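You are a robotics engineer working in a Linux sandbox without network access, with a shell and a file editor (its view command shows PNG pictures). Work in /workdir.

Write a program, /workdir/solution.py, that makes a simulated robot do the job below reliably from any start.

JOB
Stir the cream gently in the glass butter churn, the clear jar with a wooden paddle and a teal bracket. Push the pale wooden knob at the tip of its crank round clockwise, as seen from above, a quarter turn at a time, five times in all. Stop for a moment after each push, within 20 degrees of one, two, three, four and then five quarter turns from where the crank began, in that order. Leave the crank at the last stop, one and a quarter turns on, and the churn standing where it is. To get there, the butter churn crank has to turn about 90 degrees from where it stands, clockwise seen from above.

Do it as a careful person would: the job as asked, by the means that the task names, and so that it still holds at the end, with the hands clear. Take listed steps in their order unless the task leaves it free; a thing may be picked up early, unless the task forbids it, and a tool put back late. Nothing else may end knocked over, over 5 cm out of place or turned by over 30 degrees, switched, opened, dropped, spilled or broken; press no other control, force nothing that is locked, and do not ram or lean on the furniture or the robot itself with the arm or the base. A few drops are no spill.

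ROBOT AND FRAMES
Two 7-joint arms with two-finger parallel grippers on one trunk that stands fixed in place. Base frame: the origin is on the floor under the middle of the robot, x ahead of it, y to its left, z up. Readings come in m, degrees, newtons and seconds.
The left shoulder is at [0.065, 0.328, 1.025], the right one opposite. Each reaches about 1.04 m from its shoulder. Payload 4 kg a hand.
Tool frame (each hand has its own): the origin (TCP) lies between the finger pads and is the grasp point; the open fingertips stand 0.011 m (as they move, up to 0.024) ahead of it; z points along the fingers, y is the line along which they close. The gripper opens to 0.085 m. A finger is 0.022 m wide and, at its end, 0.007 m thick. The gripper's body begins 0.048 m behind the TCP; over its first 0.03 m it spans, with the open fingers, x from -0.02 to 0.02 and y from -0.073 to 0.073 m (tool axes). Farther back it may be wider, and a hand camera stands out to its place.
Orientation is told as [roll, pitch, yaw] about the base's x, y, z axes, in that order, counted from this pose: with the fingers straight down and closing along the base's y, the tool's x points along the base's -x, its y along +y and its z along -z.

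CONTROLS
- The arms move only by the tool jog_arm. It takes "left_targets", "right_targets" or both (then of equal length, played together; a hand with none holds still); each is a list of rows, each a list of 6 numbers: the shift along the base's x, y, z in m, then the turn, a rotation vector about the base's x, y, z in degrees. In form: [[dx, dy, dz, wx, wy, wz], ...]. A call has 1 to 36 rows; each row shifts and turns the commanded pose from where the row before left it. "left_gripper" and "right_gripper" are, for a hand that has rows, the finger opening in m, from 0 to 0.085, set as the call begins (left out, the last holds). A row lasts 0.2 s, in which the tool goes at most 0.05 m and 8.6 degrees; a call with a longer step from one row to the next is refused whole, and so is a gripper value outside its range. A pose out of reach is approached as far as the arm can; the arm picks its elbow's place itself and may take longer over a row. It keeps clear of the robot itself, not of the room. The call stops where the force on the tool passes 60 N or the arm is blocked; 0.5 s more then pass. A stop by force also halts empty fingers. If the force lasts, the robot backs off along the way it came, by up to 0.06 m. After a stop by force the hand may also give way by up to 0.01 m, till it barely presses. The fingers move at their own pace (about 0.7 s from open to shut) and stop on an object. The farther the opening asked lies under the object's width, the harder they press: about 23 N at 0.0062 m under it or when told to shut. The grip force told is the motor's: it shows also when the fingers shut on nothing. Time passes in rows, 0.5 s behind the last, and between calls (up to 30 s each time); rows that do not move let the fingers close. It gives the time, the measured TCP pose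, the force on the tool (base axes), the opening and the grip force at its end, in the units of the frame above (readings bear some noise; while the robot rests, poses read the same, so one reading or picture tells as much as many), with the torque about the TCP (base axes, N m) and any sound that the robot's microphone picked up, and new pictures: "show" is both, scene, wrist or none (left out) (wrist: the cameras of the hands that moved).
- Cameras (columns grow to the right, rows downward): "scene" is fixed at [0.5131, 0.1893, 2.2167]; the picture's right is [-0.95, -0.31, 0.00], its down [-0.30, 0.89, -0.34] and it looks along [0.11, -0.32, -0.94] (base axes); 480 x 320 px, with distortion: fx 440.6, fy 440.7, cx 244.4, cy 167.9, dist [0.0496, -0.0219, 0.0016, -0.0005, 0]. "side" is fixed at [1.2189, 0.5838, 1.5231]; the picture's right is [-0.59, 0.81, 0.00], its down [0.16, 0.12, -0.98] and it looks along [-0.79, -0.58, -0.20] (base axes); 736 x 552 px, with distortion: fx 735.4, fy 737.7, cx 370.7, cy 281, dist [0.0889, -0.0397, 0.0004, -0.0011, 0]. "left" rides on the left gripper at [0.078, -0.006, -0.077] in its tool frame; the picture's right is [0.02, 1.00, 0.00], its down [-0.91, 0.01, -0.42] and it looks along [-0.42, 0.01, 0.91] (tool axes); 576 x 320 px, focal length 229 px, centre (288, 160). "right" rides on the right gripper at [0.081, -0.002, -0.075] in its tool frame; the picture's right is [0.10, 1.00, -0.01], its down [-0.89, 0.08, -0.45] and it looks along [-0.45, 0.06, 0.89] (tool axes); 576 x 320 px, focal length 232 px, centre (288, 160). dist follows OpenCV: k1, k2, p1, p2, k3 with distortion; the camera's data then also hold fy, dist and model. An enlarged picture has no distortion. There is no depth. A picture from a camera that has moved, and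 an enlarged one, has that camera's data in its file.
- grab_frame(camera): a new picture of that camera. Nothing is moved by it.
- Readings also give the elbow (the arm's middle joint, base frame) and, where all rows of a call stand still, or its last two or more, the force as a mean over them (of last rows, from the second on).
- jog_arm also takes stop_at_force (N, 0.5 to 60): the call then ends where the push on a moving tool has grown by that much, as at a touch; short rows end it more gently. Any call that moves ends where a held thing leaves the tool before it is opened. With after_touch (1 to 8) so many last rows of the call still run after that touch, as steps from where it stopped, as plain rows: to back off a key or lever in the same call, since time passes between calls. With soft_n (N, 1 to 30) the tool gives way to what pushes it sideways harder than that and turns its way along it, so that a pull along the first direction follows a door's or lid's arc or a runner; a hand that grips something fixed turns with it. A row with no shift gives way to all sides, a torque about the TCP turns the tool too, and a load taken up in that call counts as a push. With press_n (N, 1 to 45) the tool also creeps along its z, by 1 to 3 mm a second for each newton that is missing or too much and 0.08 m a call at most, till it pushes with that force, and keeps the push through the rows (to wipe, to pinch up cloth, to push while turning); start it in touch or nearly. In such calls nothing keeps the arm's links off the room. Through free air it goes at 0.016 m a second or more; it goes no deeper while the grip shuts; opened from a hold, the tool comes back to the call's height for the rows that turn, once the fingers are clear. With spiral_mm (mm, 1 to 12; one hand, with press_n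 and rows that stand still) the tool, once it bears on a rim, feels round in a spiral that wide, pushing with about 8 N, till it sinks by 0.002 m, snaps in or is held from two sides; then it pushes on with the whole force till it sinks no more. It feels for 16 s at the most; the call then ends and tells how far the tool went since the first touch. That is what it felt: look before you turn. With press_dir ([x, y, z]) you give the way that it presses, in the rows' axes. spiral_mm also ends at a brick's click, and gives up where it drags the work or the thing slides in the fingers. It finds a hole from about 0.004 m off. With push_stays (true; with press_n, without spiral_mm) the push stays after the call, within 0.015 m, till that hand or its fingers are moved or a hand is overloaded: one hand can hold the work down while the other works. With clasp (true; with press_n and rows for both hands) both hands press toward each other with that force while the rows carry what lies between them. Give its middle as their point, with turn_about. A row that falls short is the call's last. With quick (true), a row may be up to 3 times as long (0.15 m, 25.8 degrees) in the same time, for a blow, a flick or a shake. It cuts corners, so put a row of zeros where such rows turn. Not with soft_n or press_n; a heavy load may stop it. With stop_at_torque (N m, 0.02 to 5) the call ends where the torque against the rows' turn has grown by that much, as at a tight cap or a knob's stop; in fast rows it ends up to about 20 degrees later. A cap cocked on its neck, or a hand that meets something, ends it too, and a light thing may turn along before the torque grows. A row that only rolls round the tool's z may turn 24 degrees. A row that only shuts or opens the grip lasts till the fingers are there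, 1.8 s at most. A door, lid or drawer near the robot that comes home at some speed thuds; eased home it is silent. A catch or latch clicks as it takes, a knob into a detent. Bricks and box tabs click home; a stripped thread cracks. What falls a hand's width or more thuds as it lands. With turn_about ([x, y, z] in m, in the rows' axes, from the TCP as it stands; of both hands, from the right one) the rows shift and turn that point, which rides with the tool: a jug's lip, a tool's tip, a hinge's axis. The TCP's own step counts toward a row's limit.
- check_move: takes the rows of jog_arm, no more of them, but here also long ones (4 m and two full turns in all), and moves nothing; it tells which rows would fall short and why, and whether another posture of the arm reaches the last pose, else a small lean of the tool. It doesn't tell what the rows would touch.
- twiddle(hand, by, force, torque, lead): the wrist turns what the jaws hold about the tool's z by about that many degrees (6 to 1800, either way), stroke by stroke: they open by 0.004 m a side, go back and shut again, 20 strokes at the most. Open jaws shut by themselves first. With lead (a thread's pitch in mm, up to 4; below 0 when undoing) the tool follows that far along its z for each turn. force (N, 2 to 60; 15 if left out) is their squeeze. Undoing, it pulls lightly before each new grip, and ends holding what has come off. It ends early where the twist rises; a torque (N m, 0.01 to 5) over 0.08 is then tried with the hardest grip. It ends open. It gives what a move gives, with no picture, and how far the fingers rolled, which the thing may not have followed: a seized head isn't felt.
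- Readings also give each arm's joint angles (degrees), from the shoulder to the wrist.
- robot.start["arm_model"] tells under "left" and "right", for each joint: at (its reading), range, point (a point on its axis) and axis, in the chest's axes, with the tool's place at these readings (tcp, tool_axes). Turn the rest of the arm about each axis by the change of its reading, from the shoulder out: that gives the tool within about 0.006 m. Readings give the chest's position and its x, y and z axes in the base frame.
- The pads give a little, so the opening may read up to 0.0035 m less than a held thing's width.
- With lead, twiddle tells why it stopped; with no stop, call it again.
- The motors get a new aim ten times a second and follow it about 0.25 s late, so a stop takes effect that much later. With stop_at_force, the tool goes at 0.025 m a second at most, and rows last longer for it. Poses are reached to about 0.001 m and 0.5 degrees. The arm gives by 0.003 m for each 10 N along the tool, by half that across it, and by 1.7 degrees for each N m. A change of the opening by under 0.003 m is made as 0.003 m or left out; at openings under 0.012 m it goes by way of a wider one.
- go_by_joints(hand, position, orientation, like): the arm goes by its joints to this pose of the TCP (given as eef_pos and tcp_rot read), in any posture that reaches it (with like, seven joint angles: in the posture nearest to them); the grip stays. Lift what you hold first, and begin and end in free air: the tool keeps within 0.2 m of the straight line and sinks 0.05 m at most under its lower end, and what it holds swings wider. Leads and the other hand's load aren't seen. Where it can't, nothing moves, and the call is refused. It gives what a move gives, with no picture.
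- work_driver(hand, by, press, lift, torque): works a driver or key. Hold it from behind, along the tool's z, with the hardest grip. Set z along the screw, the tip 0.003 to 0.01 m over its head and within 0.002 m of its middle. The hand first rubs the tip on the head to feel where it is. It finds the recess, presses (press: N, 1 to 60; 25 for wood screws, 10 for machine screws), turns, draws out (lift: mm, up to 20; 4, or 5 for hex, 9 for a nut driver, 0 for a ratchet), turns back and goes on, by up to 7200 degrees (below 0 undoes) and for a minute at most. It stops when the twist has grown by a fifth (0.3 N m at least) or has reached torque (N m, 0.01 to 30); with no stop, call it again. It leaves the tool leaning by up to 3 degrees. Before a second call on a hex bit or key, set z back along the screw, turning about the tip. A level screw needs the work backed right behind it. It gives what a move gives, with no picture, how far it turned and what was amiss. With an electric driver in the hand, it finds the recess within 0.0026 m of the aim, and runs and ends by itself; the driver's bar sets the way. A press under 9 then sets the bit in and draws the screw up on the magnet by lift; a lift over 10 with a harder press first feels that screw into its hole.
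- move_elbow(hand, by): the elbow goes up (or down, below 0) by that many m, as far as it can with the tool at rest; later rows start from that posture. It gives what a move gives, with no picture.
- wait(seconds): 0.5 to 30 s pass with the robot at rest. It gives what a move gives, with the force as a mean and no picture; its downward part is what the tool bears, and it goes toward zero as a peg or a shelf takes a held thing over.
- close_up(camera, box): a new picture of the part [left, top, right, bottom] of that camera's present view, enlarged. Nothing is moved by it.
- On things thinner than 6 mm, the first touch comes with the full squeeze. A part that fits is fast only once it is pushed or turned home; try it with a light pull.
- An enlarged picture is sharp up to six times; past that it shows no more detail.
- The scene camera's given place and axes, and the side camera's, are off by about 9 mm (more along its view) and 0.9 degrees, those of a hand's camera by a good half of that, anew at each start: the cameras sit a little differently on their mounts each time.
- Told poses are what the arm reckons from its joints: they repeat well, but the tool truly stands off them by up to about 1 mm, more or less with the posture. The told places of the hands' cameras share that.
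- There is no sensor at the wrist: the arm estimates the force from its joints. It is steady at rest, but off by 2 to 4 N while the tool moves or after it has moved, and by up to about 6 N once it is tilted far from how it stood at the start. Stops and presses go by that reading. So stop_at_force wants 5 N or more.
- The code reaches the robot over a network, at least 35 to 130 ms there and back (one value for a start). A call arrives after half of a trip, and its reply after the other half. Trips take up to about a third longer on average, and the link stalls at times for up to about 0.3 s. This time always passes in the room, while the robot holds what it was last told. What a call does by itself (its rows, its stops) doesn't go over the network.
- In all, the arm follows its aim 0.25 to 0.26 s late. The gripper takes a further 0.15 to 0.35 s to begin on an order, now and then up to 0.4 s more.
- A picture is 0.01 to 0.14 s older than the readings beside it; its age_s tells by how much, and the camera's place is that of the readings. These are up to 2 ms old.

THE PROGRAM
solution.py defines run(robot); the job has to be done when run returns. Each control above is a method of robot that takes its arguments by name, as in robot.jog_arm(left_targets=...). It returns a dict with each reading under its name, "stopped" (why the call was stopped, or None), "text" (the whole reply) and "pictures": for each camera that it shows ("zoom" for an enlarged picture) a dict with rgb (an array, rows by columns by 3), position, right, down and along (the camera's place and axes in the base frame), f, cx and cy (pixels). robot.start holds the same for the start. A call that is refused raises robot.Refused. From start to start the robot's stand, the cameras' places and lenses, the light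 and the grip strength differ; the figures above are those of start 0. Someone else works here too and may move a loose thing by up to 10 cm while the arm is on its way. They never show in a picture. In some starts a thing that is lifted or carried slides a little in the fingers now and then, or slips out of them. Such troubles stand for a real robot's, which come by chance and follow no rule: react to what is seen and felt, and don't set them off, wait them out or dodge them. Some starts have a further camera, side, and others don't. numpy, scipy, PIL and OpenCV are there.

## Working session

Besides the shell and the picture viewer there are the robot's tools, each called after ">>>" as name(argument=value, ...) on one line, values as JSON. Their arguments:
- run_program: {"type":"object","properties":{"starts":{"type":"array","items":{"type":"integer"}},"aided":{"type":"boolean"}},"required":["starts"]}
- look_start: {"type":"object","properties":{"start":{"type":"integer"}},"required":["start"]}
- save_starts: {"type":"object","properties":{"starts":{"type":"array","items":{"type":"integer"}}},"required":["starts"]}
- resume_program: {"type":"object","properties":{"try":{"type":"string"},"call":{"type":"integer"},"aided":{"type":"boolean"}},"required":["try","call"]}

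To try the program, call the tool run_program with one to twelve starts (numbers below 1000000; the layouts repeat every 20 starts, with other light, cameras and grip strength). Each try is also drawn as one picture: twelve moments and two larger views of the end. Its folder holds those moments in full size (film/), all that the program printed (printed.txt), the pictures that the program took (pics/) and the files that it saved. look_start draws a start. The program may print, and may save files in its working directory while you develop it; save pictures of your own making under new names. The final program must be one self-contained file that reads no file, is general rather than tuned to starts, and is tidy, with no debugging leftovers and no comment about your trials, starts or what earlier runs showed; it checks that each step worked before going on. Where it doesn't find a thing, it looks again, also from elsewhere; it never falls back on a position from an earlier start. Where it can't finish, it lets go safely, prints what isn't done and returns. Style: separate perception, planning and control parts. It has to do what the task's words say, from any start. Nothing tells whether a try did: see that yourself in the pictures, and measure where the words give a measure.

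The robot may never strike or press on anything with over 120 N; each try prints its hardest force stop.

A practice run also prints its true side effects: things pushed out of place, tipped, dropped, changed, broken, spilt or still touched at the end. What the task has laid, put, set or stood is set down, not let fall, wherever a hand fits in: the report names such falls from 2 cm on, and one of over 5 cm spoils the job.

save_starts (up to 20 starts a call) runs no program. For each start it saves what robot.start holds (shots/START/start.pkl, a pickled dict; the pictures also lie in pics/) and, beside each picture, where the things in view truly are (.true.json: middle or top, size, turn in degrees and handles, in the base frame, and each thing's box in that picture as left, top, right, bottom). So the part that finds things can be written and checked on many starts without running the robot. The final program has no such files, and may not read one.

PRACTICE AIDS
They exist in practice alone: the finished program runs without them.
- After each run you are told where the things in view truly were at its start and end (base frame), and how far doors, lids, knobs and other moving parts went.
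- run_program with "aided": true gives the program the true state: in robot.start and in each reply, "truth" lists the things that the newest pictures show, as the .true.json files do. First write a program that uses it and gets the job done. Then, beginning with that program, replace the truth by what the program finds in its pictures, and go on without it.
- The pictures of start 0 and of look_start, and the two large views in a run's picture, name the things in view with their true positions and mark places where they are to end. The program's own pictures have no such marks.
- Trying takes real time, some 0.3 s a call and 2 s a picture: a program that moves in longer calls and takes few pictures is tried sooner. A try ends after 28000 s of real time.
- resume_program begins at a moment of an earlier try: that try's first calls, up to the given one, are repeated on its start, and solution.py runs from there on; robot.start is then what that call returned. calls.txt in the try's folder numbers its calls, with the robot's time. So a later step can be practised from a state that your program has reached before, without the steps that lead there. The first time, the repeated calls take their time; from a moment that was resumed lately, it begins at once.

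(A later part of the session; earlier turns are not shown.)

```bash
cd /workdir && wc -l main.py && cat main.py
```

```text
745 main.py
"""Stir the butter churn: push its knob clockwise by five quarter turns, stopping after each.

Perception fits the churn's outline to the pictures, planning works out where the closed
fingertips must travel to push the knob, and control moves the arm and checks each stop.
Lengths are in m and angles in radians, unless a name or a note says degrees.
"""
from dataclasses import dataclass, replace

import cv2
import numpy as np
from scipy.ndimage import map_coordinates
from scipy.optimize import least_squares
from scipy.spatial import ConvexHull
from scipy.spatial.transform import Rotation

PUSHES = 5
QUARTER = np.pi / 2
STOP_TOLERANCE = np.radians(13)
UP = np.array([0.0, 0.0, 1.0])


class Failure(Exception):
    """A step that could not be done."""


# ---------------------------------------------------------------- geometry

def wrap(angle):
    """The same angle within half a turn of zero."""
    return (angle + np.pi) % (2 * np.pi) - np.pi


def direction(angle):
    """Level unit vectors at these angles from the base's x."""
    return np.stack([np.cos(angle), np.sin(angle), np.zeros_like(angle)], axis=-1)


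def bearing(vector):
    """A vector's angle from the base's x, seen from above."""
    return np.arctan2(vector[1], vector[0])


def spin(points, angle):
    """Points turned about the vertical; the angles broadcast against them."""
    return (points[..., :1] * direction(angle) + points[..., 1:2] * direction(angle + QUARTER)
            + points[..., 2:] * UP)


def circle(centre, radius, count=32, lean_degrees=0):
    """Points on a level circle, or on one that leans about y."""
    points = radius * direction(np.linspace(0, 2 * np.pi, count, endpoint=False))
    return centre + Rotation.from_euler("y", lean_degrees, degrees=True).apply(points)


# ---------------------------------------------------------------- perception: the churn's shape

# Proportions at size 1, counted from the crank's bearing. Place and size are measured.
CRANK_RADIUS = 0.055
KNOB_RADIUS = 0.0138
KNOB_RIM = 0.0455
BAR_HEIGHT = -0.015
POST_OFFSET = 0.070
TUBE_RADIUS = 0.0066
FOOT_RADIUS = 0.074
FOOT_HEIGHT = -0.1843


def lathe(x, *profile):
    """Points on an upright round part, from its (radius, height) profile."""
    return np.vstack([circle([x, 0, z], radius) for radius, z in profile])


def tube(*sections):
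    """Points on a piece of the bracket, from its (x, z, lean in degrees) cross-sections."""
    return np.vstack([circle([x, 0, z], TUBE_RADIUS, 32, lean) for x, z, lean in sections])


@dataclass
class Part:
    """A convex piece of the churn. One without a colour only hides others."""
    points: np.ndarray
    colour: str = ""
    on_crank: bool = False


def churn_parts():
    """The churn's parts, in the order in which they hide one another from above."""
    bar_end = (POST_OFFSET - 0.0127, BAR_HEIGHT, 90)
    mid_bend = (POST_OFFSET - 0.0037, BAR_HEIGHT - 0.0037, 135)
    post_top = (POST_OFFSET, BAR_HEIGHT - 0.0127, 0)
    knob = lathe(CRANK_RADIUS, (0.0117, 0.011), (KNOB_RADIUS, KNOB_RIM), (0.0123, KNOB_RIM + 0.002))
    crank = np.vstack([lathe(x, (0.006, 0.003), (0.006, 0.009)) for x in (0, CRANK_RADIUS)])
    cap = lathe(0, (0.011, -0.002), (0.011, 0.011))
    collar = lathe(0, (0.0155, -0.0235), (0.0155, -0.002))
    bar = tube((0.01, BAR_HEIGHT, 90), bar_end)
    bend = tube(bar_end, mid_bend, post_top)
    post = tube(post_top, (POST_OFFSET, FOOT_HEIGHT, 0))
    jar = lathe(0, (0.062, FOOT_HEIGHT), (0.062, -0.055))
    foot = lathe(0, (FOOT_RADIUS, FOOT_HEIGHT - 0.003), (FOOT_RADIUS, FOOT_HEIGHT))
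    return [Part(knob, "wood", True), Part(crank, "", True), Part(cap),
            *(Part(points, "teal") for points in (collar, bar, bend, post)),
            Part(jar), Part(foot, "black")]


PARTS = churn_parts()


@dataclass
class Churn:
    """Where the crank's bearing is, and which way the bracket and the crank point from it."""
    pivot: np.ndarray
    bracket: float
    crank: float
    size: float

    @property
    def knob(self):
        """The middle of the knob's upper rim."""
        return self.place(np.array([CRANK_RADIUS, 0, KNOB_RIM]), True)

    def place(self, points, on_crank):
        """Model points in the base frame."""
        return self.pivot + self.size * spin(points, np.where(on_crank, self.crank, self.bracket))

    def changed(self, step):
        """A copy changed by (x, y, bracket, crank, z, size), or by the first few of them."""
        x, y, bracket, crank, z, size = np.pad(step, (0, 6 - len(step)))
        return Churn(self.pivot + [x, y, z], self.bracket + bracket, self.crank + crank,
                     self.size + size)

    def turned_since(self, earlier):
        """How far the crank has gone clockwise against the bracket."""
        return wrap((earlier.crank - earlier.bracket) - (self.crank - self.bracket))

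    def agrees_with(self, other):
        """Whether both have the bearing and the knob in the same places."""
        return max(np.linalg.norm(self.pivot - other.pivot),
                   np.linalg.norm(self.knob - other.knob)) < 0.004


# ---------------------------------------------------------------- perception: pictures

def ramp(value, zero, one):
    return np.clip((value - zero) / (one - zero), 0, 1)


def colour_maps(rgb):
    """Each pixel's likeness to the colours that matter, taking the bright worktop as white."""
    rgb = cv2.GaussianBlur(rgb.astype(np.float32), (0, 0), 0.6)
    grey = rgb.mean(axis=2)
    rgb /= np.maximum(np.median(rgb[grey >= np.percentile(grey, 70)], axis=0), 1)
    red, green, blue = np.log(rgb + 0.05).transpose(2, 0, 1)
    value = rgb.max(axis=2)
    warmth = red - blue
    redness = (red - green) / np.maximum(warmth, 0.05)
    return {
        "wood": (ramp(warmth, 0.12, 0.3) * ramp(warmth, 1.3, 1.0) * ramp(value, 0.25, 0.45)
                 * ramp(redness, 0.05, 0.18) * ramp(redness, 0.72, 0.58)),
        "teal": ramp(np.minimum(green, blue) - red, 0.06, 0.25) * ramp(value, 0.1, 0.2),
        "black": ramp(value, 0.55, 0.3) * ramp(np.abs(warmth), 0.45, 0.25),
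        "orange": ramp(red - green, 0.4, 0.6) * ramp(value, 0.55, 0.75),
    }


def sample(image, pixels):
    """Values of a one-channel image between its pixels; zero outside it."""
    return map_coordinates(image, [pixels[..., 1], pixels[..., 0]], order=1)


class View:
    """A picture with its camera. A mount is a shift and a turn that correct the camera's pose."""

    def __init__(self, picture, mount=None):
        self.position = np.array(picture["position"], float)
        self.axes = np.array([picture[name] for name in ("right", "down", "along")], float)
        self.position, self.axes = self.pose(mount)
        self.focal = np.array([picture["f"], picture.get("fy", picture["f"])])
        self.centre = np.array([picture["cx"], picture["cy"]]) - 0.5
        rgb = np.ascontiguousarray(picture["rgb"], np.uint8)
        self.extent = np.array(rgb.shape[1::-1])
        if picture.get("dist") is not None:
            matrix = np.diag([*self.focal, 1.0])
            matrix[:2, 2] = self.centre
            rgb = cv2.undistort(rgb, matrix, np.array(picture["dist"], float))
        self.maps = colour_maps(rgb)
        self.lab = cv2.split(cv2.cvtColor(rgb.astype(np.float32) / 255, cv2.COLOR_RGB2Lab))

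    def pose(self, mount):
        if mount is None:
            return self.position, self.axes
        return (self.position + mount[:3] @ self.axes,
                Rotation.from_rotvec(mount[3:]).as_matrix() @ self.axes)

    def project(self, points, mount=None):
        position, axes = self.pose(mount)
        local = (points - position) @ axes.T
        return self.centre + self.focal * local[..., :2] / np.maximum(local[..., 2:], 0.01)

    def at_heights(self, pixels, heights):
        """The points at these heights that the pixels can show, at a useful distance."""
        rays = (pixels - self.centre) / self.focal @ self.axes[:2] + self.axes[2]
        depths = (np.reshape(heights, (-1, 1)) - self.position[2]) / np.minimum(rays[:, 2], -1e-6)
        return (self.position + depths[..., None] * rays)[(depths > 0.1) & (depths < 2.0)]

    def shows(self, pixels):
        return np.all((pixels >= 3) & (pixels < self.extent - 3), axis=-1)


def propose(view, heights, size, count=4):
    """Rough poses where the colours suggest a black foot, a teal bracket and a wooden knob."""
    near_teal = cv2.dilate((view.maps["teal"] > 0.4).astype(np.uint8), np.ones((9, 9), np.uint8))
    pivots = view.at_heights(2 * np.argwhere(near_teal[::2, ::2])[:, ::-1], heights)
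    pivots = pivots[::len(pivots) // 150000 + 1]
    if not len(pivots):
        return []

    def share(colour, points):
        places = pivots.reshape(-1, *[1] * (points.ndim - 1), 3) + size * points
        return sample(view.maps[colour], view.project(places)).mean(axis=-1)

    foot = (share("black", circle(FOOT_HEIGHT * UP, FOOT_RADIUS - 0.005, 20))
            - share("black", circle(FOOT_HEIGHT * UP, FOOT_RADIUS + 0.008, 20))
            - share("black", circle((FOOT_HEIGHT + 0.025) * UP, FOOT_RADIUS / 2, 6)))
    best = np.argsort(-foot)[:800]
    pivots, foot = pivots[best], foot[best]

    angles = np.linspace(0, 2 * np.pi, 60, endpoint=False)

    def contrast(colour, inside, outside):
        return (share(colour, spin(inside, angles[:, None]))
                - share(colour, spin(outside, angles[:, None])))

    bar = np.linspace([0.015, 0, BAR_HEIGHT], [POST_OFFSET - 0.006, 0, BAR_HEIGHT], 8)
    bracket = contrast("teal", bar, np.vstack([bar[2:] + [0, y, 0] for y in (-0.016, 0.016)]))
    top = [CRANK_RADIUS, 0, KNOB_RIM]
    knob = contrast("wood", circle(top, 0.6 * KNOB_RADIUS, 8), circle(top, 1.6 * KNOB_RADIUS, 12))

    score = foot + bracket.max(axis=1) + knob.max(axis=1)
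    pixels = view.project(pivots)
    guesses = []
    while len(guesses) < count and score.max() > 0.8:
        i = score.argmax()
        guesses.append(Churn(pivots[i], angles[bracket[i].argmax()], angles[knob[i].argmax()], size))
        score[np.linalg.norm(pixels - pixels[i], axis=1) < 5] = 0
    return guesses


def outline(view, churn):
    """For each coloured part: the model points on its visible outline, and the normals there."""
    hulls = [ConvexHull(view.project(churn.place(part.points, part.on_crank))) for part in PARTS]
    for i, (part, hull) in enumerate(zip(PARTS, hulls)):
        if not part.colour:
            continue
        loop = np.append(hull.vertices, hull.vertices[0])
        sides = np.diff(hull.points[loop], axis=0)
        lengths = np.linalg.norm(sides, axis=1)
        corners = np.append(0, np.cumsum(lengths))
        stops = np.linspace(0, corners[-1], int(min(corners[-1] / 1.5, 80)), endpoint=False)
        points = np.column_stack([np.interp(stops, corners, axis) for axis in part.points[loop].T])
        side = np.searchsorted(corners, stops, "right") - 1
        normals = sides[side, ::-1] * [1, -1] / lengths[side, None]
        pixels = view.project(churn.place(points, part.on_crank))
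        seen = view.shows(pixels)
        for j, other in enumerate(hulls):
            if j < i or (j > i and PARTS[j].colour == part.colour):
                seen &= (pixels @ other.equations[:, :2].T + other.equations[:, 2]).max(axis=1) > 1.5
        yield part, points[seen], normals[seen]


def nearest_edges(view, colour, pixels, normals, reach):
    """Where a colour ends along each normal within reach pixels, and whether it does."""
    steps = np.arange(-reach, reach + 0.1, 0.25)
    outward = normals[:, None]
    lines = pixels[:, None] + steps[:, None] * outward

    def drop(image, half):
        return sample(image, lines - half * outward) - sample(image, lines + half * outward)

    slope = np.sqrt(sum(drop(channel, 0.75) ** 2 for channel in view.lab))
    contrast = drop(view.maps[colour], 2.0)
    peak = np.zeros(slope.shape, bool)
    peak[:, 1:-1] = (slope[:, 1:-1] >= slope[:, :-2]) & (slope[:, 1:-1] >= slope[:, 2:])
    clear = peak & (slope > 4) & (contrast > 0.2)
    score = clear * contrast * np.sqrt(slope) * np.exp(-0.5 * (steps / reach) ** 2)
    return lines[np.arange(len(lines)), score.argmax(axis=1)], clear.any(axis=1)


class Match:
    """The outline of a churn in one view, paired with the edges found near it."""

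    def __init__(self, view, churn, reach=2):
        self.view, self.churn = view, churn
        pieces = []
        for part, points, normals in outline(view, churn):
            pixels = view.project(churn.place(points, part.on_crank))
            edges, found = nearest_edges(view, part.colour, pixels, normals, reach)
            pieces.append((points, normals, edges, found,
                           np.full(len(points), part.on_crank), np.full(len(points), part.colour)))
        (self.points, self.normals, self.edges, self.found,
         self.on_crank, self.colour) = map(np.concatenate, zip(*pieces))

    def misfit(self, churn, mount=None):
        """Pixels from that churn's outline to each edge; zero where none was found."""
        pixels = self.view.project(churn.place(self.points, self.on_crank), mount)
        return ((pixels - self.edges) * self.normals).sum(axis=1) * self.found

    def support(self):
        """The shares of the knob's, the bracket's and the foot's outlines that lie on edges."""
        on_edge = self.found & (np.abs(self.misfit(self.churn)) < 1.1)
        groups = [on_edge[self.colour == colour] for colour in ("wood", "teal", "black")]
        return np.array([group.sum() / max(len(group), 8) for group in groups])


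def solve(misfit, stiffness):
    """The step of least robust misfit, each of its entries held back by a stiffness."""
    return least_squares(lambda step: np.append(misfit(step), step * stiffness),
                         np.zeros(len(stiffness)), loss="soft_l1", f_scale=0.5, x_scale="jac",
                         max_nfev=40).x


def refine(view, churn, height_known):
    """Pull a rough pose onto the edges of one view."""
    stiffness = [100, 100, 5, 5] if height_known else [100, 100, 5, 5, 30]
    for reach in (6, 4, 3, 2):
        match = Match(view, churn, reach)
        if match.found.sum() < 20:
            break
        churn = churn.changed(solve(lambda step: match.misfit(churn.changed(step)), stiffness))
    return Match(view, churn)


def find_churn(view, expected=None, height_known=False):
    """The best match for the churn anywhere in a view, or None if there is no good one."""
    heights = expected.pivot[2] if height_known else np.arange(0.75, 1.45, 0.015)
    guesses = propose(view, heights, expected.size if expected else 1.0)
    if expected:
        guesses.append(expected)
    matches = [refine(view, guess, height_known) for guess in guesses]
    good = [match for match in matches
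            if match.support().min() > 0.15 and match.support().sum() > 1.6]
    return max(good, key=lambda match: match.support().sum(), default=None)


def knob_still_there(view, churn):
< truncated lines 347-417 >
...rt["chest axes"])
        self.span = 0.98 * (np.linalg.norm(elbow - shoulder) + np.linalg.norm(wrist - elbow))
        self.hand_length = np.linalg.norm(model["tcp"] - wrist)

    def steepest(self, poses_at, least_tilt):
        """The smallest tilt in degrees at which all of poses_at(tilt) are within reach."""
        for tilt in range(least_tilt, 70, 2):
            wrists = [position - self.hand_length * axes[:, 2] for position, axes in poses_at(tilt)]
            if np.linalg.norm(wrists - self.shoulder, axis=1).max() < self.span:
                return tilt
        raise Failure("the churn is out of reach")


def choose_approach(arms, churn, press):
    """The arm and the hand's heading: from a near shoulder, and not past the citrus press."""
    options = []
    for arm in arms:
        offset = churn.pivot - arm.reach.shoulder
        swerve = 0.0
        if press is not None:
            aside = wrap(bearing(press - churn.pivot) - bearing(offset))
            swerve = np.sign(aside) * np.clip(abs(aside) - np.radians(85), 0, np.radians(25))
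        options.append((np.linalg.norm(offset) + 0.3 * abs(swerve), arm, bearing(offset) + swerve))
    return min(options, key=lambda option: option[0])[1:]


def plan_first_look(reach, churn, heading):
    """A pose well above and short of a churn whose height is only roughly known."""
    position = churn.pivot - 0.2 * direction(heading)
    position[2] = max(TRAVEL_HEIGHT, position[2] + 0.17)
    tilt = reach.steepest(lambda tilt: [(position, tool_axes(heading, tilt))], 48)
    return position, tool_axes(heading, tilt)


def plan_views(reach, churn, heading, viewpoints):
    """Tool poses for viewpoints round the churn."""
    def poses(tilt, viewpoints):
        return [view_pose(churn.pivot, heading, tilt, viewpoint) for viewpoint in viewpoints]

    return poses(reach.steepest(lambda tilt: poses(tilt, SURVEY_VIEWS), 34) + 2, viewpoints)


class Pusher:
    """Where the tool must be for its closed fingertips to bear on the knob along its circle."""

    def __init__(self, churn, heading, tilt_degrees):
        self.churn = churn
        self.perch, self.axes = view_pose(churn.knob, heading, tilt_degrees, KNOB_VIEW)
        corners = FINGERTIPS @ self.axes.T
        dip = min(0.022, 0.03 * np.cos(np.radians(tilt_degrees)))
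        rim = corners[:, 2].min() + dip
        self.height = churn.knob[2] - rim
        self.footprint = self.shadow_below(corners, rim)

    @staticmethod
    def shadow_below(corners, level):
        """Evenly spaced points round the plan view of a convex body's part below a level."""
        below, above = corners[corners[:, 2] < level], corners[corners[:, 2] >= level]
        cuts = [a + (b - a) * (level - a[2]) / (b[2] - a[2]) for a in below for b in above]
        points = np.vstack([below, *cuts]) * [1, 1, 0]
        order = ConvexHull(points[:, :2]).vertices
        loop = points[np.append(order, order[0])]
        along = np.append(0, np.cumsum(np.linalg.norm(np.diff(loop, axis=0), axis=1)))
        stops = np.linspace(0, along[-1], 200, endpoint=False)
        return np.column_stack([np.interp(stops, along, axis) for axis in loop.T])

    def behind_knob(self, crank, sense, gap=0.0):
        """The tool's position with the crank at this angle; sense is 1 to push clockwise, or -1."""
        outward = direction(crank)
        forward = direction(crank - sense * QUARTER)
        ahead, across = self.footprint @ forward, self.footprint @ outward
        # The middle of the leading face or corner goes behind the middle of the knob.
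        middle = np.average(across, weights=np.exp((ahead - ahead.max()) / 0.004))
        depth_squared = (self.churn.size * KNOB_RADIUS) ** 2 - (across - middle) ** 2
        facing = depth_squared > 0
        touch = np.max(ahead[facing] + np.sqrt(depth_squared[facing]))
        centre = np.append(self.churn.pivot[:2], self.height)
        return centre + (self.churn.size * CRANK_RADIUS - middle) * outward - (touch + gap) * forward

    def arc(self, turn, gap=0.0):
        """Tool positions that take the knob clockwise by turn, one per row of a single call."""
        count = int(np.clip(abs(turn) / np.radians(3.5), 2, 28))
        cranks = self.churn.crank - np.linspace(0, turn, count + 1)
        return np.array([self.behind_knob(crank, np.sign(turn), gap) for crank in cranks])


def plan_pusher(reach, churn, heading):
    """The most upright hand that can follow the knob all the way round."""
    def poses(tilt):
        pusher = Pusher(churn, heading, tilt)
        positions = [pusher.perch, *(pusher.arc(2 * np.pi, KNOB_GAP) + HOVER * UP)]
        return [(position, pusher.axes) for position in positions]

    return Pusher(churn, heading, reach.steepest(poses, 30))


# ---------------------------------------------------------------- control

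FINGERS_DOWN = np.diag([-1.0, 1.0, -1.0])
ELBOW_UP_JOINTS = [0, 10, 0, 70, 0, 60, 0]
OPEN, SHUT = 0.085, 0.0
ROWS_PER_CALL = 36
GUARD_FORCE = 9


class Arm:
    """One arm, with its latest readings."""

    def __init__(self, robot, hand):
        self.robot, self.hand = robot, hand
        self.reading = robot.start
        self.reach = Reach(robot.start, hand)
        self.raised = False

    @property
    def position(self):
        return np.array(self.reading[f"{self.hand}_eef_pos"])

    @property
    def axes(self):
        turn = Rotation.from_euler("xyz", self.reading[f"{self.hand}_tcp_rot"], degrees=True)
        return turn.as_matrix() @ FINGERS_DOWN

    def is_at(self, position, axes):
        return (np.linalg.norm(position - self.position) < 0.004
                and Rotation.from_matrix(axes @ self.axes.T).magnitude() < np.radians(3))

    def jog(self, rows, **options):
        self.reading = self.robot.jog_arm(**{f"{self.hand}_targets": rows}, **options)
        return not self.reading["stopped"]

    def follow(self, poses, step=0.03, **options):
        """Move through (position, axes) poses by at most step a row; True on arrival."""
        rows = []
        for (position, axes), (goal, goal_axes) in zip([(self.position, self.axes), *poses], poses):
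            shift = goal - position
            turn = Rotation.from_matrix(goal_axes @ axes.T).as_rotvec(degrees=True)
            count = int(max(np.linalg.norm(shift) / step, np.linalg.norm(turn) / 8)) + 1
            rows += [(np.append(shift, turn) / count).tolist()] * count
        rows.append([0.0] * 6)
        for first in range(0, len(rows), ROWS_PER_CALL):
            if not self.jog(rows[first:first + ROWS_PER_CALL], **options):
                return False
        return self.is_at(*poses[-1])

    def move(self, position, axes):
        """Move through free air; only a move that met nothing is tried a second time."""
        for _ in range(2):
            if self.follow([(position, axes)]):
                return
            if self.reading["stopped"]:
                break
        raise Failure(f"the {self.hand} hand could not get to {np.round(position, 3)}")

    def creep(self, positions, axes, step=0.005):
        """Move slowly and stop at any firm touch; True on arrival."""
        return self.follow([(position, axes) for position in positions], step,
                           stop_at_force=GUARD_FORCE)

    def set_fingers(self, opening):
        for _ in range(3):
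            if abs(self.reading[f"{self.hand}_grip_width"] - opening) < 0.003:
                return
            self.jog([[0.0] * 6], **{f"{self.hand}_gripper": opening})
        raise Failure(f"the {self.hand} fingers do not move")

    def picture(self):
        return self.robot.grab_frame(camera=self.hand)["pictures"][self.hand]

    def raise_hand(self):
        """Lift the hand above the things on the worktop, its camera on top and the elbow up."""
        if self.raised:
            return
        side = np.sign(self.reach.shoulder[1])
        lifted = np.array([0.42, 0.29 * side, TRAVEL_HEIGHT - 0.02])
        self.follow([(self.position + 0.09 * UP, tool_axes(0, 15, 180))])
        self.move(lifted, tool_axes(0, 30, 180))
        ready, heading = np.array([0.46, 0.25 * side, TRAVEL_HEIGHT]), -0.2 * side
        axes = tool_axes(heading, 45)
        orientation = Rotation.from_matrix(axes @ FINGERS_DOWN).as_euler("xyz", degrees=True)
        try:
            self.reading = self.robot.go_by_joints(
                hand=self.hand, position=ready.tolist(), orientation=orientation.tolist(),
                like=ELBOW_UP_JOINTS)
        except self.robot.Refused:
            # Roll the hand over the way that takes its last joint toward mid range.
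            roll = -90 * np.sign(self.reading[f"{self.hand}_joint angles"][6])
            model = self.robot.start["arm_model"][self.hand]
            roll *= np.sign(np.dot(model["axis"][6], model["tool_axes"][2]))
            self.move(ready, tool_axes(heading, 45, roll))
        self.move(ready, axes)
        self.raised = True


def camera_sweep(robot, camera):
    """A new picture from a camera, then its four corners enlarged."""
    picture = robot.grab_frame(camera=camera)["pictures"][camera]
    yield picture
    height, width = picture["rgb"].shape[:2]
    for left, top in ((0, 0), (0.36, 0), (0, 0.36), (0.36, 0.36)):
        box = np.array([left, top, left + 0.64, top + 0.64]) * [width, height, width, height]
        yield robot.close_up(camera=camera, box=box.astype(int).tolist())["pictures"]["zoom"]


def overview_pictures(robot, arms):
    """Pictures of the worktop, from the fixed cameras first and then from the raised hands."""
    for camera in ("scene", "side"):
        if camera in robot.start["pictures"]:
            yield from camera_sweep(robot, camera)
    for arm in arms:
        arm.raise_hand()
        yield from camera_sweep(robot, arm.hand)
    yield from camera_sweep(robot, "scene")


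class Stirring:
    """The job, and what is known of the churn as it goes on."""

    def __init__(self, robot):
        self.robot = robot
        self.arms = [Arm(robot, hand) for hand in ("right", "left")]
        self.arm = self.heading = self.churn = self.mount = None
        self.turned = 0.0
        self.stops = 0

    def locate(self):
        """Find the churn from afar, bring a hand to it and measure it."""
        approaches = 0
        for picture in overview_pictures(self.robot, self.arms):
            match = find_churn(View(picture))
            if not match:
                continue
            press = find_press(match.view, match.churn)
            self.arm, self.heading = choose_approach(self.arms, match.churn, press)
            self.arms[:] = [self.arm]
            self.arm.raise_hand()
            first_look = plan_first_look(self.arm.reach, match.churn, self.heading)
            self.arm.move(*first_look)
            match = find_churn(View(self.arm.picture()))
            if match and self.survey(match.churn, self.heading + (0, 0.2, -0.2, 0)[approaches]):
                return
            self.arm.move(*first_look)
            approaches += 1
            if approaches == 4:
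                break
        raise Failure("the churn could not be found and measured")

    def survey(self, rough, heading):
        """Measure the churn and the camera's mount; False if it was lost or moved meanwhile."""
        matches = []
        for pose in plan_views(self.arm.reach, rough, heading, SURVEY_VIEWS):
            self.arm.move(*pose)
            matches.append(find_churn(View(self.arm.picture()), rough))
        first, last = matches[0], matches[-1]
        if matches.count(None) > 1 or not (first and last and first.churn.agrees_with(last.churn)):
            return False
        measured = triangulate([match for match in matches if match])
        if measured:
            self.churn, self.mount = measured
        return bool(measured)

    def look(self, expected_turn=0.0):
        """See where the churn and its crank now are, from other viewpoints if need be."""
        expected = replace(self.churn, crank=self.churn.crank - expected_turn)
        viewpoints = [NEAR_VIEW, FAR_VIEW, *SIDE_VIEWS]
        for pose in plan_views(self.arm.reach, self.churn, self.heading, viewpoints):
            self.arm.move(*pose)
            self.arm.set_fingers(OPEN)
            match = find_churn(View(self.arm.picture(), self.mount), expected, height_known=True)
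            if match:
                self.turned += match.churn.turned_since(self.churn)
                self.churn = match.churn
                return
        raise Failure("the churn is no longer to be seen")

    def push(self, pusher, turn):
        """Lower the closed fingers behind the knob, push it round in one go and lift them off."""
        arm, axes = self.arm, pusher.axes
        touching, clear = pusher.arc(turn), pusher.arc(turn, KNOB_GAP)
        arm.set_fingers(SHUT)
        arm.move(clear[0] + HOVER * UP, axes)
        if arm.creep(clear[:1], axes):
            arm.creep(touching, axes, step=0.02)
            reached = np.linalg.norm(touching - arm.position, axis=1).argmin()
            arm.creep([clear[reached]], axes)
        arm.move(np.append(arm.position[:2], pusher.height + HOVER), axes)

    def turn_to(self, goal):
        """Bring the crank to a stop at goal, counted clockwise from where it began."""
        confirmed = False
        for _ in range(6):
            pusher = plan_pusher(self.arm.reach, self.churn, self.heading)
            self.arm.move(pusher.perch, pusher.axes)
            if confirmed or knob_still_there(View(self.arm.picture(), self.mount), self.churn):
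                turn = goal - self.turned
                self.push(pusher, turn)
                self.look(turn)
                if abs(goal - self.turned) < STOP_TOLERANCE:
                    return
                confirmed = False
            else:
                self.look()
                confirmed = self.churn.agrees_with(pusher.churn)
        raise Failure("the crank does not come to its stop")

    def stir(self):
        """Make the pushes; the crank rests after each while the hand checks it."""
        for stop in range(1, PUSHES + 1):
            self.turn_to(stop * QUARTER)
            self.stops = stop
            print(f"Stop {stop} of {PUSHES}: {np.degrees(self.turned):.0f} degrees clockwise.")

    def withdraw(self):
        """Take the hand up and back from the churn, as far as it will go."""
        if self.churn:
            above = self.arm.position + HOVER * UP
            away = above - 0.05 * direction(self.heading)
            self.arm.follow([(above, self.arm.axes), (away, self.arm.axes)], step=0.015)


def run(robot):
    job = Stirring(robot)
    try:
        job.locate()
        job.stir()
    except (Failure, robot.Refused) as reason:
        print(f"Not done: only {job.stops} of {PUSHES} quarter turns were made, as {reason}.")
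    try:
        job.withdraw()
    except robot.Refused as reason:
        print(f"The hand could not be withdrawn: {reason}")
```

```bash
cd /workdir && cat e3.py && cat common.py && cat explore4.py
```

```text
from common import *
from main import *
import main,time,sys
np.set_printoptions(linewidth=200,suppress=True)
class A: pass
o=[]
for s in range(40):
    d,T=load(s);t=T['butter churn crank'];p=np.array(t['pivot'])
    v=View(d['pictures']['scene']);m=find_churn(v);pr=find_press(v,m.churn)
    arms=[]
    for h in ('right','left'): a=A();a.hand=h;a.reach=Reach(d,h);arms.append(a)
    a,hd=choose_approach(arms,m.churn,pr)
    o.append('%d %s e%d pr%s %s %d/%d'%(s,m.support().round(1),np.linalg.norm((m.churn.pivot-p)[:2])*1e3,None if pr is None else int(np.degrees(bearing(pr-m.churn.pivot))),a.hand[0],np.degrees(hd),np.degrees(bearing(m.churn.pivot-a.reach.shoulder))))
for i in range(0,40,4): print(' | '.join(o[i:i+4]))
for s in (9,13,1,17,18,12):
    h,L=runlog(f'007_start{s}');t=L[0][1];P=np.array(t['pivot']);t0=time.time()
    ms=[find_churn(View(L[i][0])) for i in range(1,6)]
    ch,mount=triangulate(ms)
    print(s,'%.1f'%(time.time()-t0),((ch.pivot-P)*1e3).round(1),round(ch.size,3),(mount*1e3).round(1),*[m.support().round(1) for m in ms])
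    o=[]
    for i in (7,9,11,13):
        m=find_churn(View(L[i][0],mount),ch,True);o+=[m.support().round(1),((m.churn.pivot-P)*1e3).round(1)[:2],np.degrees(wrap(m.churn.turned_since(ch)+np.radians(L[i][1]['now']))).round(1),'|']
    print('    ',*o)
import json,pickle,numpy as np,cv2,glob,os
def load(s):
    d=pickle.load(open(f'/workdir/shots/{s}/start.pkl','rb'))
    T={}
    for c in d['pictures']:
        for t in json.load(open(f'/workdir/shots/{s}/pics/000_{c}.true.json'))['things']: T[t['name']]=t
    return d,T
def proj(c,P):
    P=np.asarray(P,float)-np.asarray(c['position'])
    z=P@np.asarray(c['along']);x=P@np.asarray(c['right'])/z;y=P@np.asarray(c['down'])/z
    if 'dist' in c:
        k1,k2,p1,p2,k3=c['dist'];r=x*x+y*y;g=1+k1*r+k2*r*r+k3*r**3
        x,y=x*g+2*p1*x*y+p2*(r+2*x*x),y*g+p1*(r+2*y*y)+2*p2*x*y
    return np.stack([c['f']*x+c['cx'],c.get('fy',c['f'])*y+c['cy']],-1)
def grid(ims,n):
    ims=list(ims)
    while len(ims)%n: ims.append(ims[0]*0)
    return np.vstack([np.hstack(ims[i:i+n]) for i in range(0,len(ims),n)])
def runlog(name):
    L=pickle.load(open(f'/workdir/runs/{name}/log.pkl','rb'))
    h=list(L[1]['pictures'])[0]
    out=[]
    for i,x in enumerate(L):
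        t=[t for t in x['truth'] if t['name']=='butter churn crank']
        out.append((x['pictures'][h if i else 'scene'],t[0] if t else None,x))
    return h,out
import numpy as np, pickle
from scipy.spatial.transform import Rotation as Rot
R0=np.diag([-1.,1,-1])
def tool(psi,th,roll=0):
    psi,th=np.radians([psi,th])
    z=np.array([np.sin(th)*np.cos(psi),np.sin(th)*np.sin(psi),-np.cos(th)])
    x=np.array([np.cos(th)*np.cos(psi),np.cos(th)*np.sin(psi),np.sin(th)])
    return np.column_stack([x,np.cross(z,x),z])@Rot.from_euler('z',roll,degrees=True).as_matrix()
class Arm:
    def __init__(s,robot,h): s.r=robot;s.h=h;s.last=robot.start;s.log=[];s.p,s.R=s.pose()
    def pose(s): return np.array(s.last[s.h+'_eef_pos']),Rot.from_euler('xyz',s.last[s.h+'_tcp_rot'],degrees=True).as_matrix()@R0
    def go(s,poses,step=0.03,turn=8,**kw):
        rows=[];p,R=s.p,s.R
        for q,Q in poses:
            w=Rot.from_matrix(Q@R.T).as_rotvec(degrees=True);d=q-p
            n=max(1,int(np.ceil(max(np.linalg.norm(d)/step,np.linalg.norm(w)/turn))))
            rows+=[(np.r_[d,w]/n).tolist()]*n;p,R=q,Q
        show=kw.pop('show',None)
        if show: rows.append([0.]*6)
        for i in range(0,len(rows),36):
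            k=dict(kw)
            if show and i+36>=len(rows): k['show']=show
            s.last=s.r.jog_arm(**{s.h+'_targets':rows[i:i+36]},**k)
        s.p,s.R=a,A=s.pose()
        assert np.linalg.norm(a-p)<0.02,s.last['text']
        LOG('t',s.last['t'],'n',len(rows),'err',np.round((a-p)*1e3,1),np.round(Rot.from_matrix(A@R.T).as_rotvec(degrees=True),1),s.last['stopped'],s.last[s.h+'_joint angles'],s.last[s.h+'_elbow'],s.last[s.h+'_contact_force'])
        if show:
            s.log.append(s.last)
            for t in s.last.get('truth',[]):
                if t['name']=='butter churn crank': LOG('   ',t['now'],t['pivot'],t['handles'])

import itertools
from scipy.spatial import ConvexHull
def LOG(*a): print(*a,file=open('log.txt','a'))
FING=np.array([[a*x,b*y,z] for x,y,z in((.011,.006,.024),(.007,.012,.018),(.011,.006,-.013),(.007,.013,-.013)) for a in(-1,1) for b in(-1,1)])
def foot(R,depth):
    v=FING@R.T;cut=v[:,2].min()+depth;lo=v[v[:,2]<cut];hi=v[v[:,2]>=cut]
    p=np.array(list(lo)+[a+(b-a)*(cut-a[2])/(b[2]-a[2]) for a in lo for b in hi])[:,:2]
    p=p[ConvexHull(p).vertices];p=np.vstack([p,p[:1]]);s=np.r_[0,np.cumsum(np.linalg.norm(np.diff(p,axis=0),axis=1))]
    u=np.linspace(0,s[-1],200,endpoint=False)
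    return np.c_[np.interp(u,s,p[:,0]),np.interp(u,s,p[:,1])],cut
def run(robot):
    t=[t for t in robot.start['truth'] if t['name']=='butter churn crank'][0]
    P=np.array(t['pivot']);K=np.array(t['handles'][0]);r=np.hypot(*(K-P)[:2]);a0=np.arctan2(*(K-P)[1::-1]);sc=r/0.055
    h='left' if P[1]>0.15 else 'right';sg=1 if h=='left' else -1
    S=np.array([0.065,0.328*sg,1.025]);psi=np.degrees(np.arctan2(*(P-S)[1::-1]));hd=np.array([np.cos(np.radians(psi)),np.sin(np.radians(psi)),0]);Z=np.array([0,0,1.])
    A=Arm(robot,h);A.log.append(robot.start)
    p0=A.p
    A.go([(p0+[0,0,0.06],A.R),(np.array([0.42,0.3*sg,1.31]),tool(0,28,180))])
    R=tool(-11*sg,38)
    A.last=robot.go_by_joints(hand=h,position=[0.47,0.25*sg,1.35],orientation=Rot.from_matrix(R@R0).as_euler('xyz',degrees=True).tolist(),like=[0,10,0,70,0,60,0]);A.p,A.R=A.pose()
    LOG(A.last['t'],A.last[h+'_joint angles'],A.p)
    rk=0.012*sc;top=P[2]+0.046*sc
    def at(a,gap=0):
        t=np.array([np.sin(a),-np.cos(a)]);d=pts@t;w=np.exp((d-d.max())/0.004);s=w@pts/w.sum()
        n=np.array([-t[1],t[0]]);lat=(pts-s)@n;ok=abs(lat)<rk
        reach=((pts-s)@t)[ok]+np.sqrt(rk**2-lat[ok]**2)
        return np.r_[P[:2]+r*np.array([np.cos(a),np.sin(a)])-t*(reach.max()+gap)-s,top-cut]

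    rng=np.random.default_rng(int(P[0]*1e4))
    def view(T,dt,ro,x,z):
        R=tool(psi,T+dt);return P-R@[x,0,z]+rng.normal(0,0.005,3),tool(psi,T+dt,ro)
    V=((0,0,-.015,.28),(0,45,-.04,.17),(15,0,-.085,.14),(0,-45,-.04,.17),(-10,0,.0,.19))
    for T in range(35,70,5):
        if max(np.linalg.norm(p-0.31*R[:,2]-S) for p,R in [view(T,*v) for v in V])<0.69: break
    for v in V: A.go([view(T,*v)],show='wrist')
    for th in range(30,70,3):
        R=tool(psi,th);dep=min(0.022,0.03*np.cos(np.radians(th)));pts,cut=foot(R,dep)
        if max(np.linalg.norm(at(a,0.012)+0.04*Z-0.31*R[:,2]-S) for a in np.arange(0,6.3,0.2))<0.722: break
    res=[]
    for k in range(5):
        aa=a0-np.radians(np.linspace(90*k,90*k+90,25))
        A.go([(at(aa[0],0.012)+0.04*Z,R)],**({'show':'wrist'} if k<4 else {}))
        A.go([(A.p,A.R)],**{h+'_gripper':0.0})
        A.go([(at(aa[0],0.012),R)],step=0.005,stop_at_force=8)
        A.go([(at(a),R) for a in aa],step=0.006)
        A.go([(at(aa[-1],0.012),R)],step=0.004)
        A.go([(A.p+0.04*Z,R)],step=0.015)
        A.go([view(T,0,0,-.025,.175)],show='wrist',**{h+'_gripper':0.085})
        res+=[(round(t['now']+90*k+90,1),int(np.abs((t['pivot']-P)*1e3).max())) for t in A.last['truth'] if t['name']=='butter churn crank']
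    print(h,T,th,res)
    pickle.dump([dict(x) for x in A.log],open('log.pkl','wb'))
```

```bash
cd /workdir && sed -n 325,425p main.py; ls; cat e1.py | head -40
```

```text
        match = Match(view, churn, reach)
        if match.found.sum() < 20:
            break
        churn = churn.changed(solve(lambda step: match.misfit(churn.changed(step)), stiffness))
    return Match(view, churn)


def find_churn(view, expected=None, height_known=False):
    """The best match for the churn anywhere in a view, or None if there is no good one."""
    heights = expected.pivot[2] if height_known else np.arange(0.75, 1.45, 0.015)
    guesses = propose(view, heights, expected.size if expected else 1.0)
    if expected:
        guesses.append(expected)
    matches = [refine(view, guess, height_known) for guess in guesses]
    good = [match for match in matches
            if match.support().min() > 0.15 and match.support().sum() > 1.6]
    return max(good, key=lambda match: match.support().sum(), default=None)


def knob_still_there(view, churn):
    """Whether a close view shows the knob where it was last measured."""
    match = refine(view, churn, height_known=True)
    return match.support()[0] > 0.4 and match.churn.agrees_with(churn)


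def triangulate(matches):
    """Fit the churn and the hand camera's mount to several views; None if they disagree."""
    rough = matches[0].churn

    def misfits(step):
        return [match.misfit(rough.changed(step[:6]), step[6:])[match.found] for match in matches]

    step = solve(lambda step: np.concatenate(misfits(step)), [0.1] * 6 + [150] * 3 + [80] * 3)
    churn, mount = rough.changed(step[:6]), step[6:]
    worst = max(np.median(np.abs(misfit)) for misfit in misfits(step))
    if worst > 0.7 or np.linalg.norm(mount[:3]) > 0.03 or not 0.75 < churn.size < 1.3:
        return None
    return churn, mount


def find_press(view, churn):
    """Where the orange citrus press stands, whose tall lever the hand must avoid; or None."""
    _, _, stats, centres = cv2.connectedComponentsWithStats((view.maps["orange"] > 0.5).astype(np.uint8))
    worktop = churn.pivot[2] + churn.size * FOOT_HEIGHT
    patches = [(area * (np.linalg.norm(place - view.position) / view.focal[0]) ** 2, place)
               for area, centre in zip(stats[1:, cv2.CC_STAT_AREA], centres[1:])
               for place in view.at_heights(centre[None], worktop)
               if np.linalg.norm((place - churn.pivot)[:2]) < 0.45]
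    area, place = max(patches, key=lambda patch: patch[0], default=(0, None))
    return place if area > 0.006 else None


# ---------------------------------------------------------------- planning

# Corners of the closed fingertips in the tool frame: the pads and their backs.
FINGERTIPS = np.array([[sx * x, sy * y, z] for sx in (-1, 1) for sy in (-1, 1) for x, y, z in
                       [(0.011, 0.005, 0.024), (0.011, 0.005, -0.013),
                        (0.006, 0.0125, 0.017), (0.006, 0.0135, -0.013)]])
TRAVEL_HEIGHT = 1.34
KNOB_GAP = 0.012
HOVER = 0.04

# Viewpoints: added tilt and roll in degrees, then the x and z in the tool frame of what is viewed.
NEAR_VIEW = (0, 0, -0.025, 0.185)
FAR_VIEW = (0, 0, -0.015, 0.28)
SIDE_VIEWS = [(0, 45, -0.045, 0.18), (15, 0, -0.09, 0.145), (0, -45, -0.045, 0.18), (-10, 0, 0, 0.195)]
SURVEY_VIEWS = [NEAR_VIEW, *SIDE_VIEWS, FAR_VIEW, NEAR_VIEW]
KNOB_VIEW = (0, 0, -0.02, 0.08)


def tool_axes(heading, tilt_degrees, roll_degrees=0):
    """Tool axes with the fingers tilted from straight down toward heading, the camera on top."""
    angles = [heading, -np.radians(tilt_degrees), np.radians(roll_degrees)]
    return Rotation.from_euler("ZYZ", angles).as_matrix() @ np.diag([1.0, -1.0, -1.0])


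def view_pose(target, heading, tilt_degrees, viewpoint):
    """The (position, axes) of the tool at a viewpoint."""
    added_tilt, roll, x, z = viewpoint
    tilt_degrees += added_tilt
    position = target - tool_axes(heading, tilt_degrees) @ [x, 0, z]
    return position, tool_axes(heading, tilt_degrees, roll)


class Reach:
    """Where an arm can bring its wrist."""

    def __init__(self, start, hand):
        model = start["arm_model"][hand]
        shoulder, elbow, wrist = np.array(model["point"])[[1, 3, 5]]
        self.shoulder = start["chest position"] + shoulder @ np.array(start["chest axes"])
        self.span = 0.98 * (np.linalg.norm(elbow - shoulder) + np.linalg.norm(wrist - elbow))
        self.hand_length = np.linalg.norm(model["tcp"] - wrist)

    def steepest(self, poses_at, least_tilt):
        """The smallest tilt in degrees at which all of poses_at(tilt) are within reach."""
        for tilt in range(least_tilt, 70, 2):
            wrists = [position - self.hand_length * axes[:, 2] for position, axes in poses_at(tilt)]
            if np.linalg.norm(wrists - self.shoulder, axis=1).max() < self.span:
                return tilt
        raise Failure("the churn is out of reach")
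common.py
e1.py
e2.py
e3.py
explore1.py
explore2.py
explore4.py
head3.txt
main.py
perc.py
pics
runs
shots
solution.py
start0
t1.py
t2.py
t3.py
t4.py
t5.py
t6.py
t7.py
t8.py
t9.py
from common import *
from perc import *
import time,sys
def draw(c,v,ch,w=None):
    u=v.project(ch.pivot-[0,0,0.03]);w=w or int(v.focal[0]*0.12/((ch.pivot-v.position)@v.axes[2]));k=300/(2*w)
    M=np.array([[k,0,150-k*u[0]],[0,k,150-k*u[1]]])
    rgb=(cv2.cvtColor(cv2.merge(v.lab),cv2.COLOR_Lab2BGR)*255).clip(0,255).astype(np.uint8)
    im=cv2.warpAffine(rgb,M,(300,300),flags=cv2.INTER_CUBIC);m=Match(v,ch,2)
    for p,f in zip(v.project(ch.place(m.points,m.on_crank)),m.found): cv2.circle(im,tuple(np.round(M@[*p,1]).astype(int).tolist()),1,(0,255,0) if f else (0,0,255),-1)
    return im
if __name__=='__main__':
    ims=[]
    for s in range(40):
        d,T=load(s);t=T['butter churn crank'];p=np.array(t['pivot']);a=np.arctan2(*(t['handles'][0]-p)[1::-1])
        t0=time.time();c=d['pictures']['scene'];v=View(c);o=[]
        for g in propose(v,1.0):
            ch=refine(v,g,False);o.append((Match(v,ch,2).support(),ch))
        o.sort(key=lambda x:-x[0].sum())
        print(s,'%.1f'%(time.time()-t0),[(su.round(1).tolist(),int(np.linalg.norm(v.project(ch.pivot)-v.project(p)))) for su,ch in o[:1]+o[-1:]],((o[0][1].pivot-p)*1e3).round(),np.degrees(wrap(o[0][1].crank-a)).round())
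        ims.append(draw(c,v,o[0][1]))
    cv2.imwrite('pics/a.png',grid(ims[:10],5))
```

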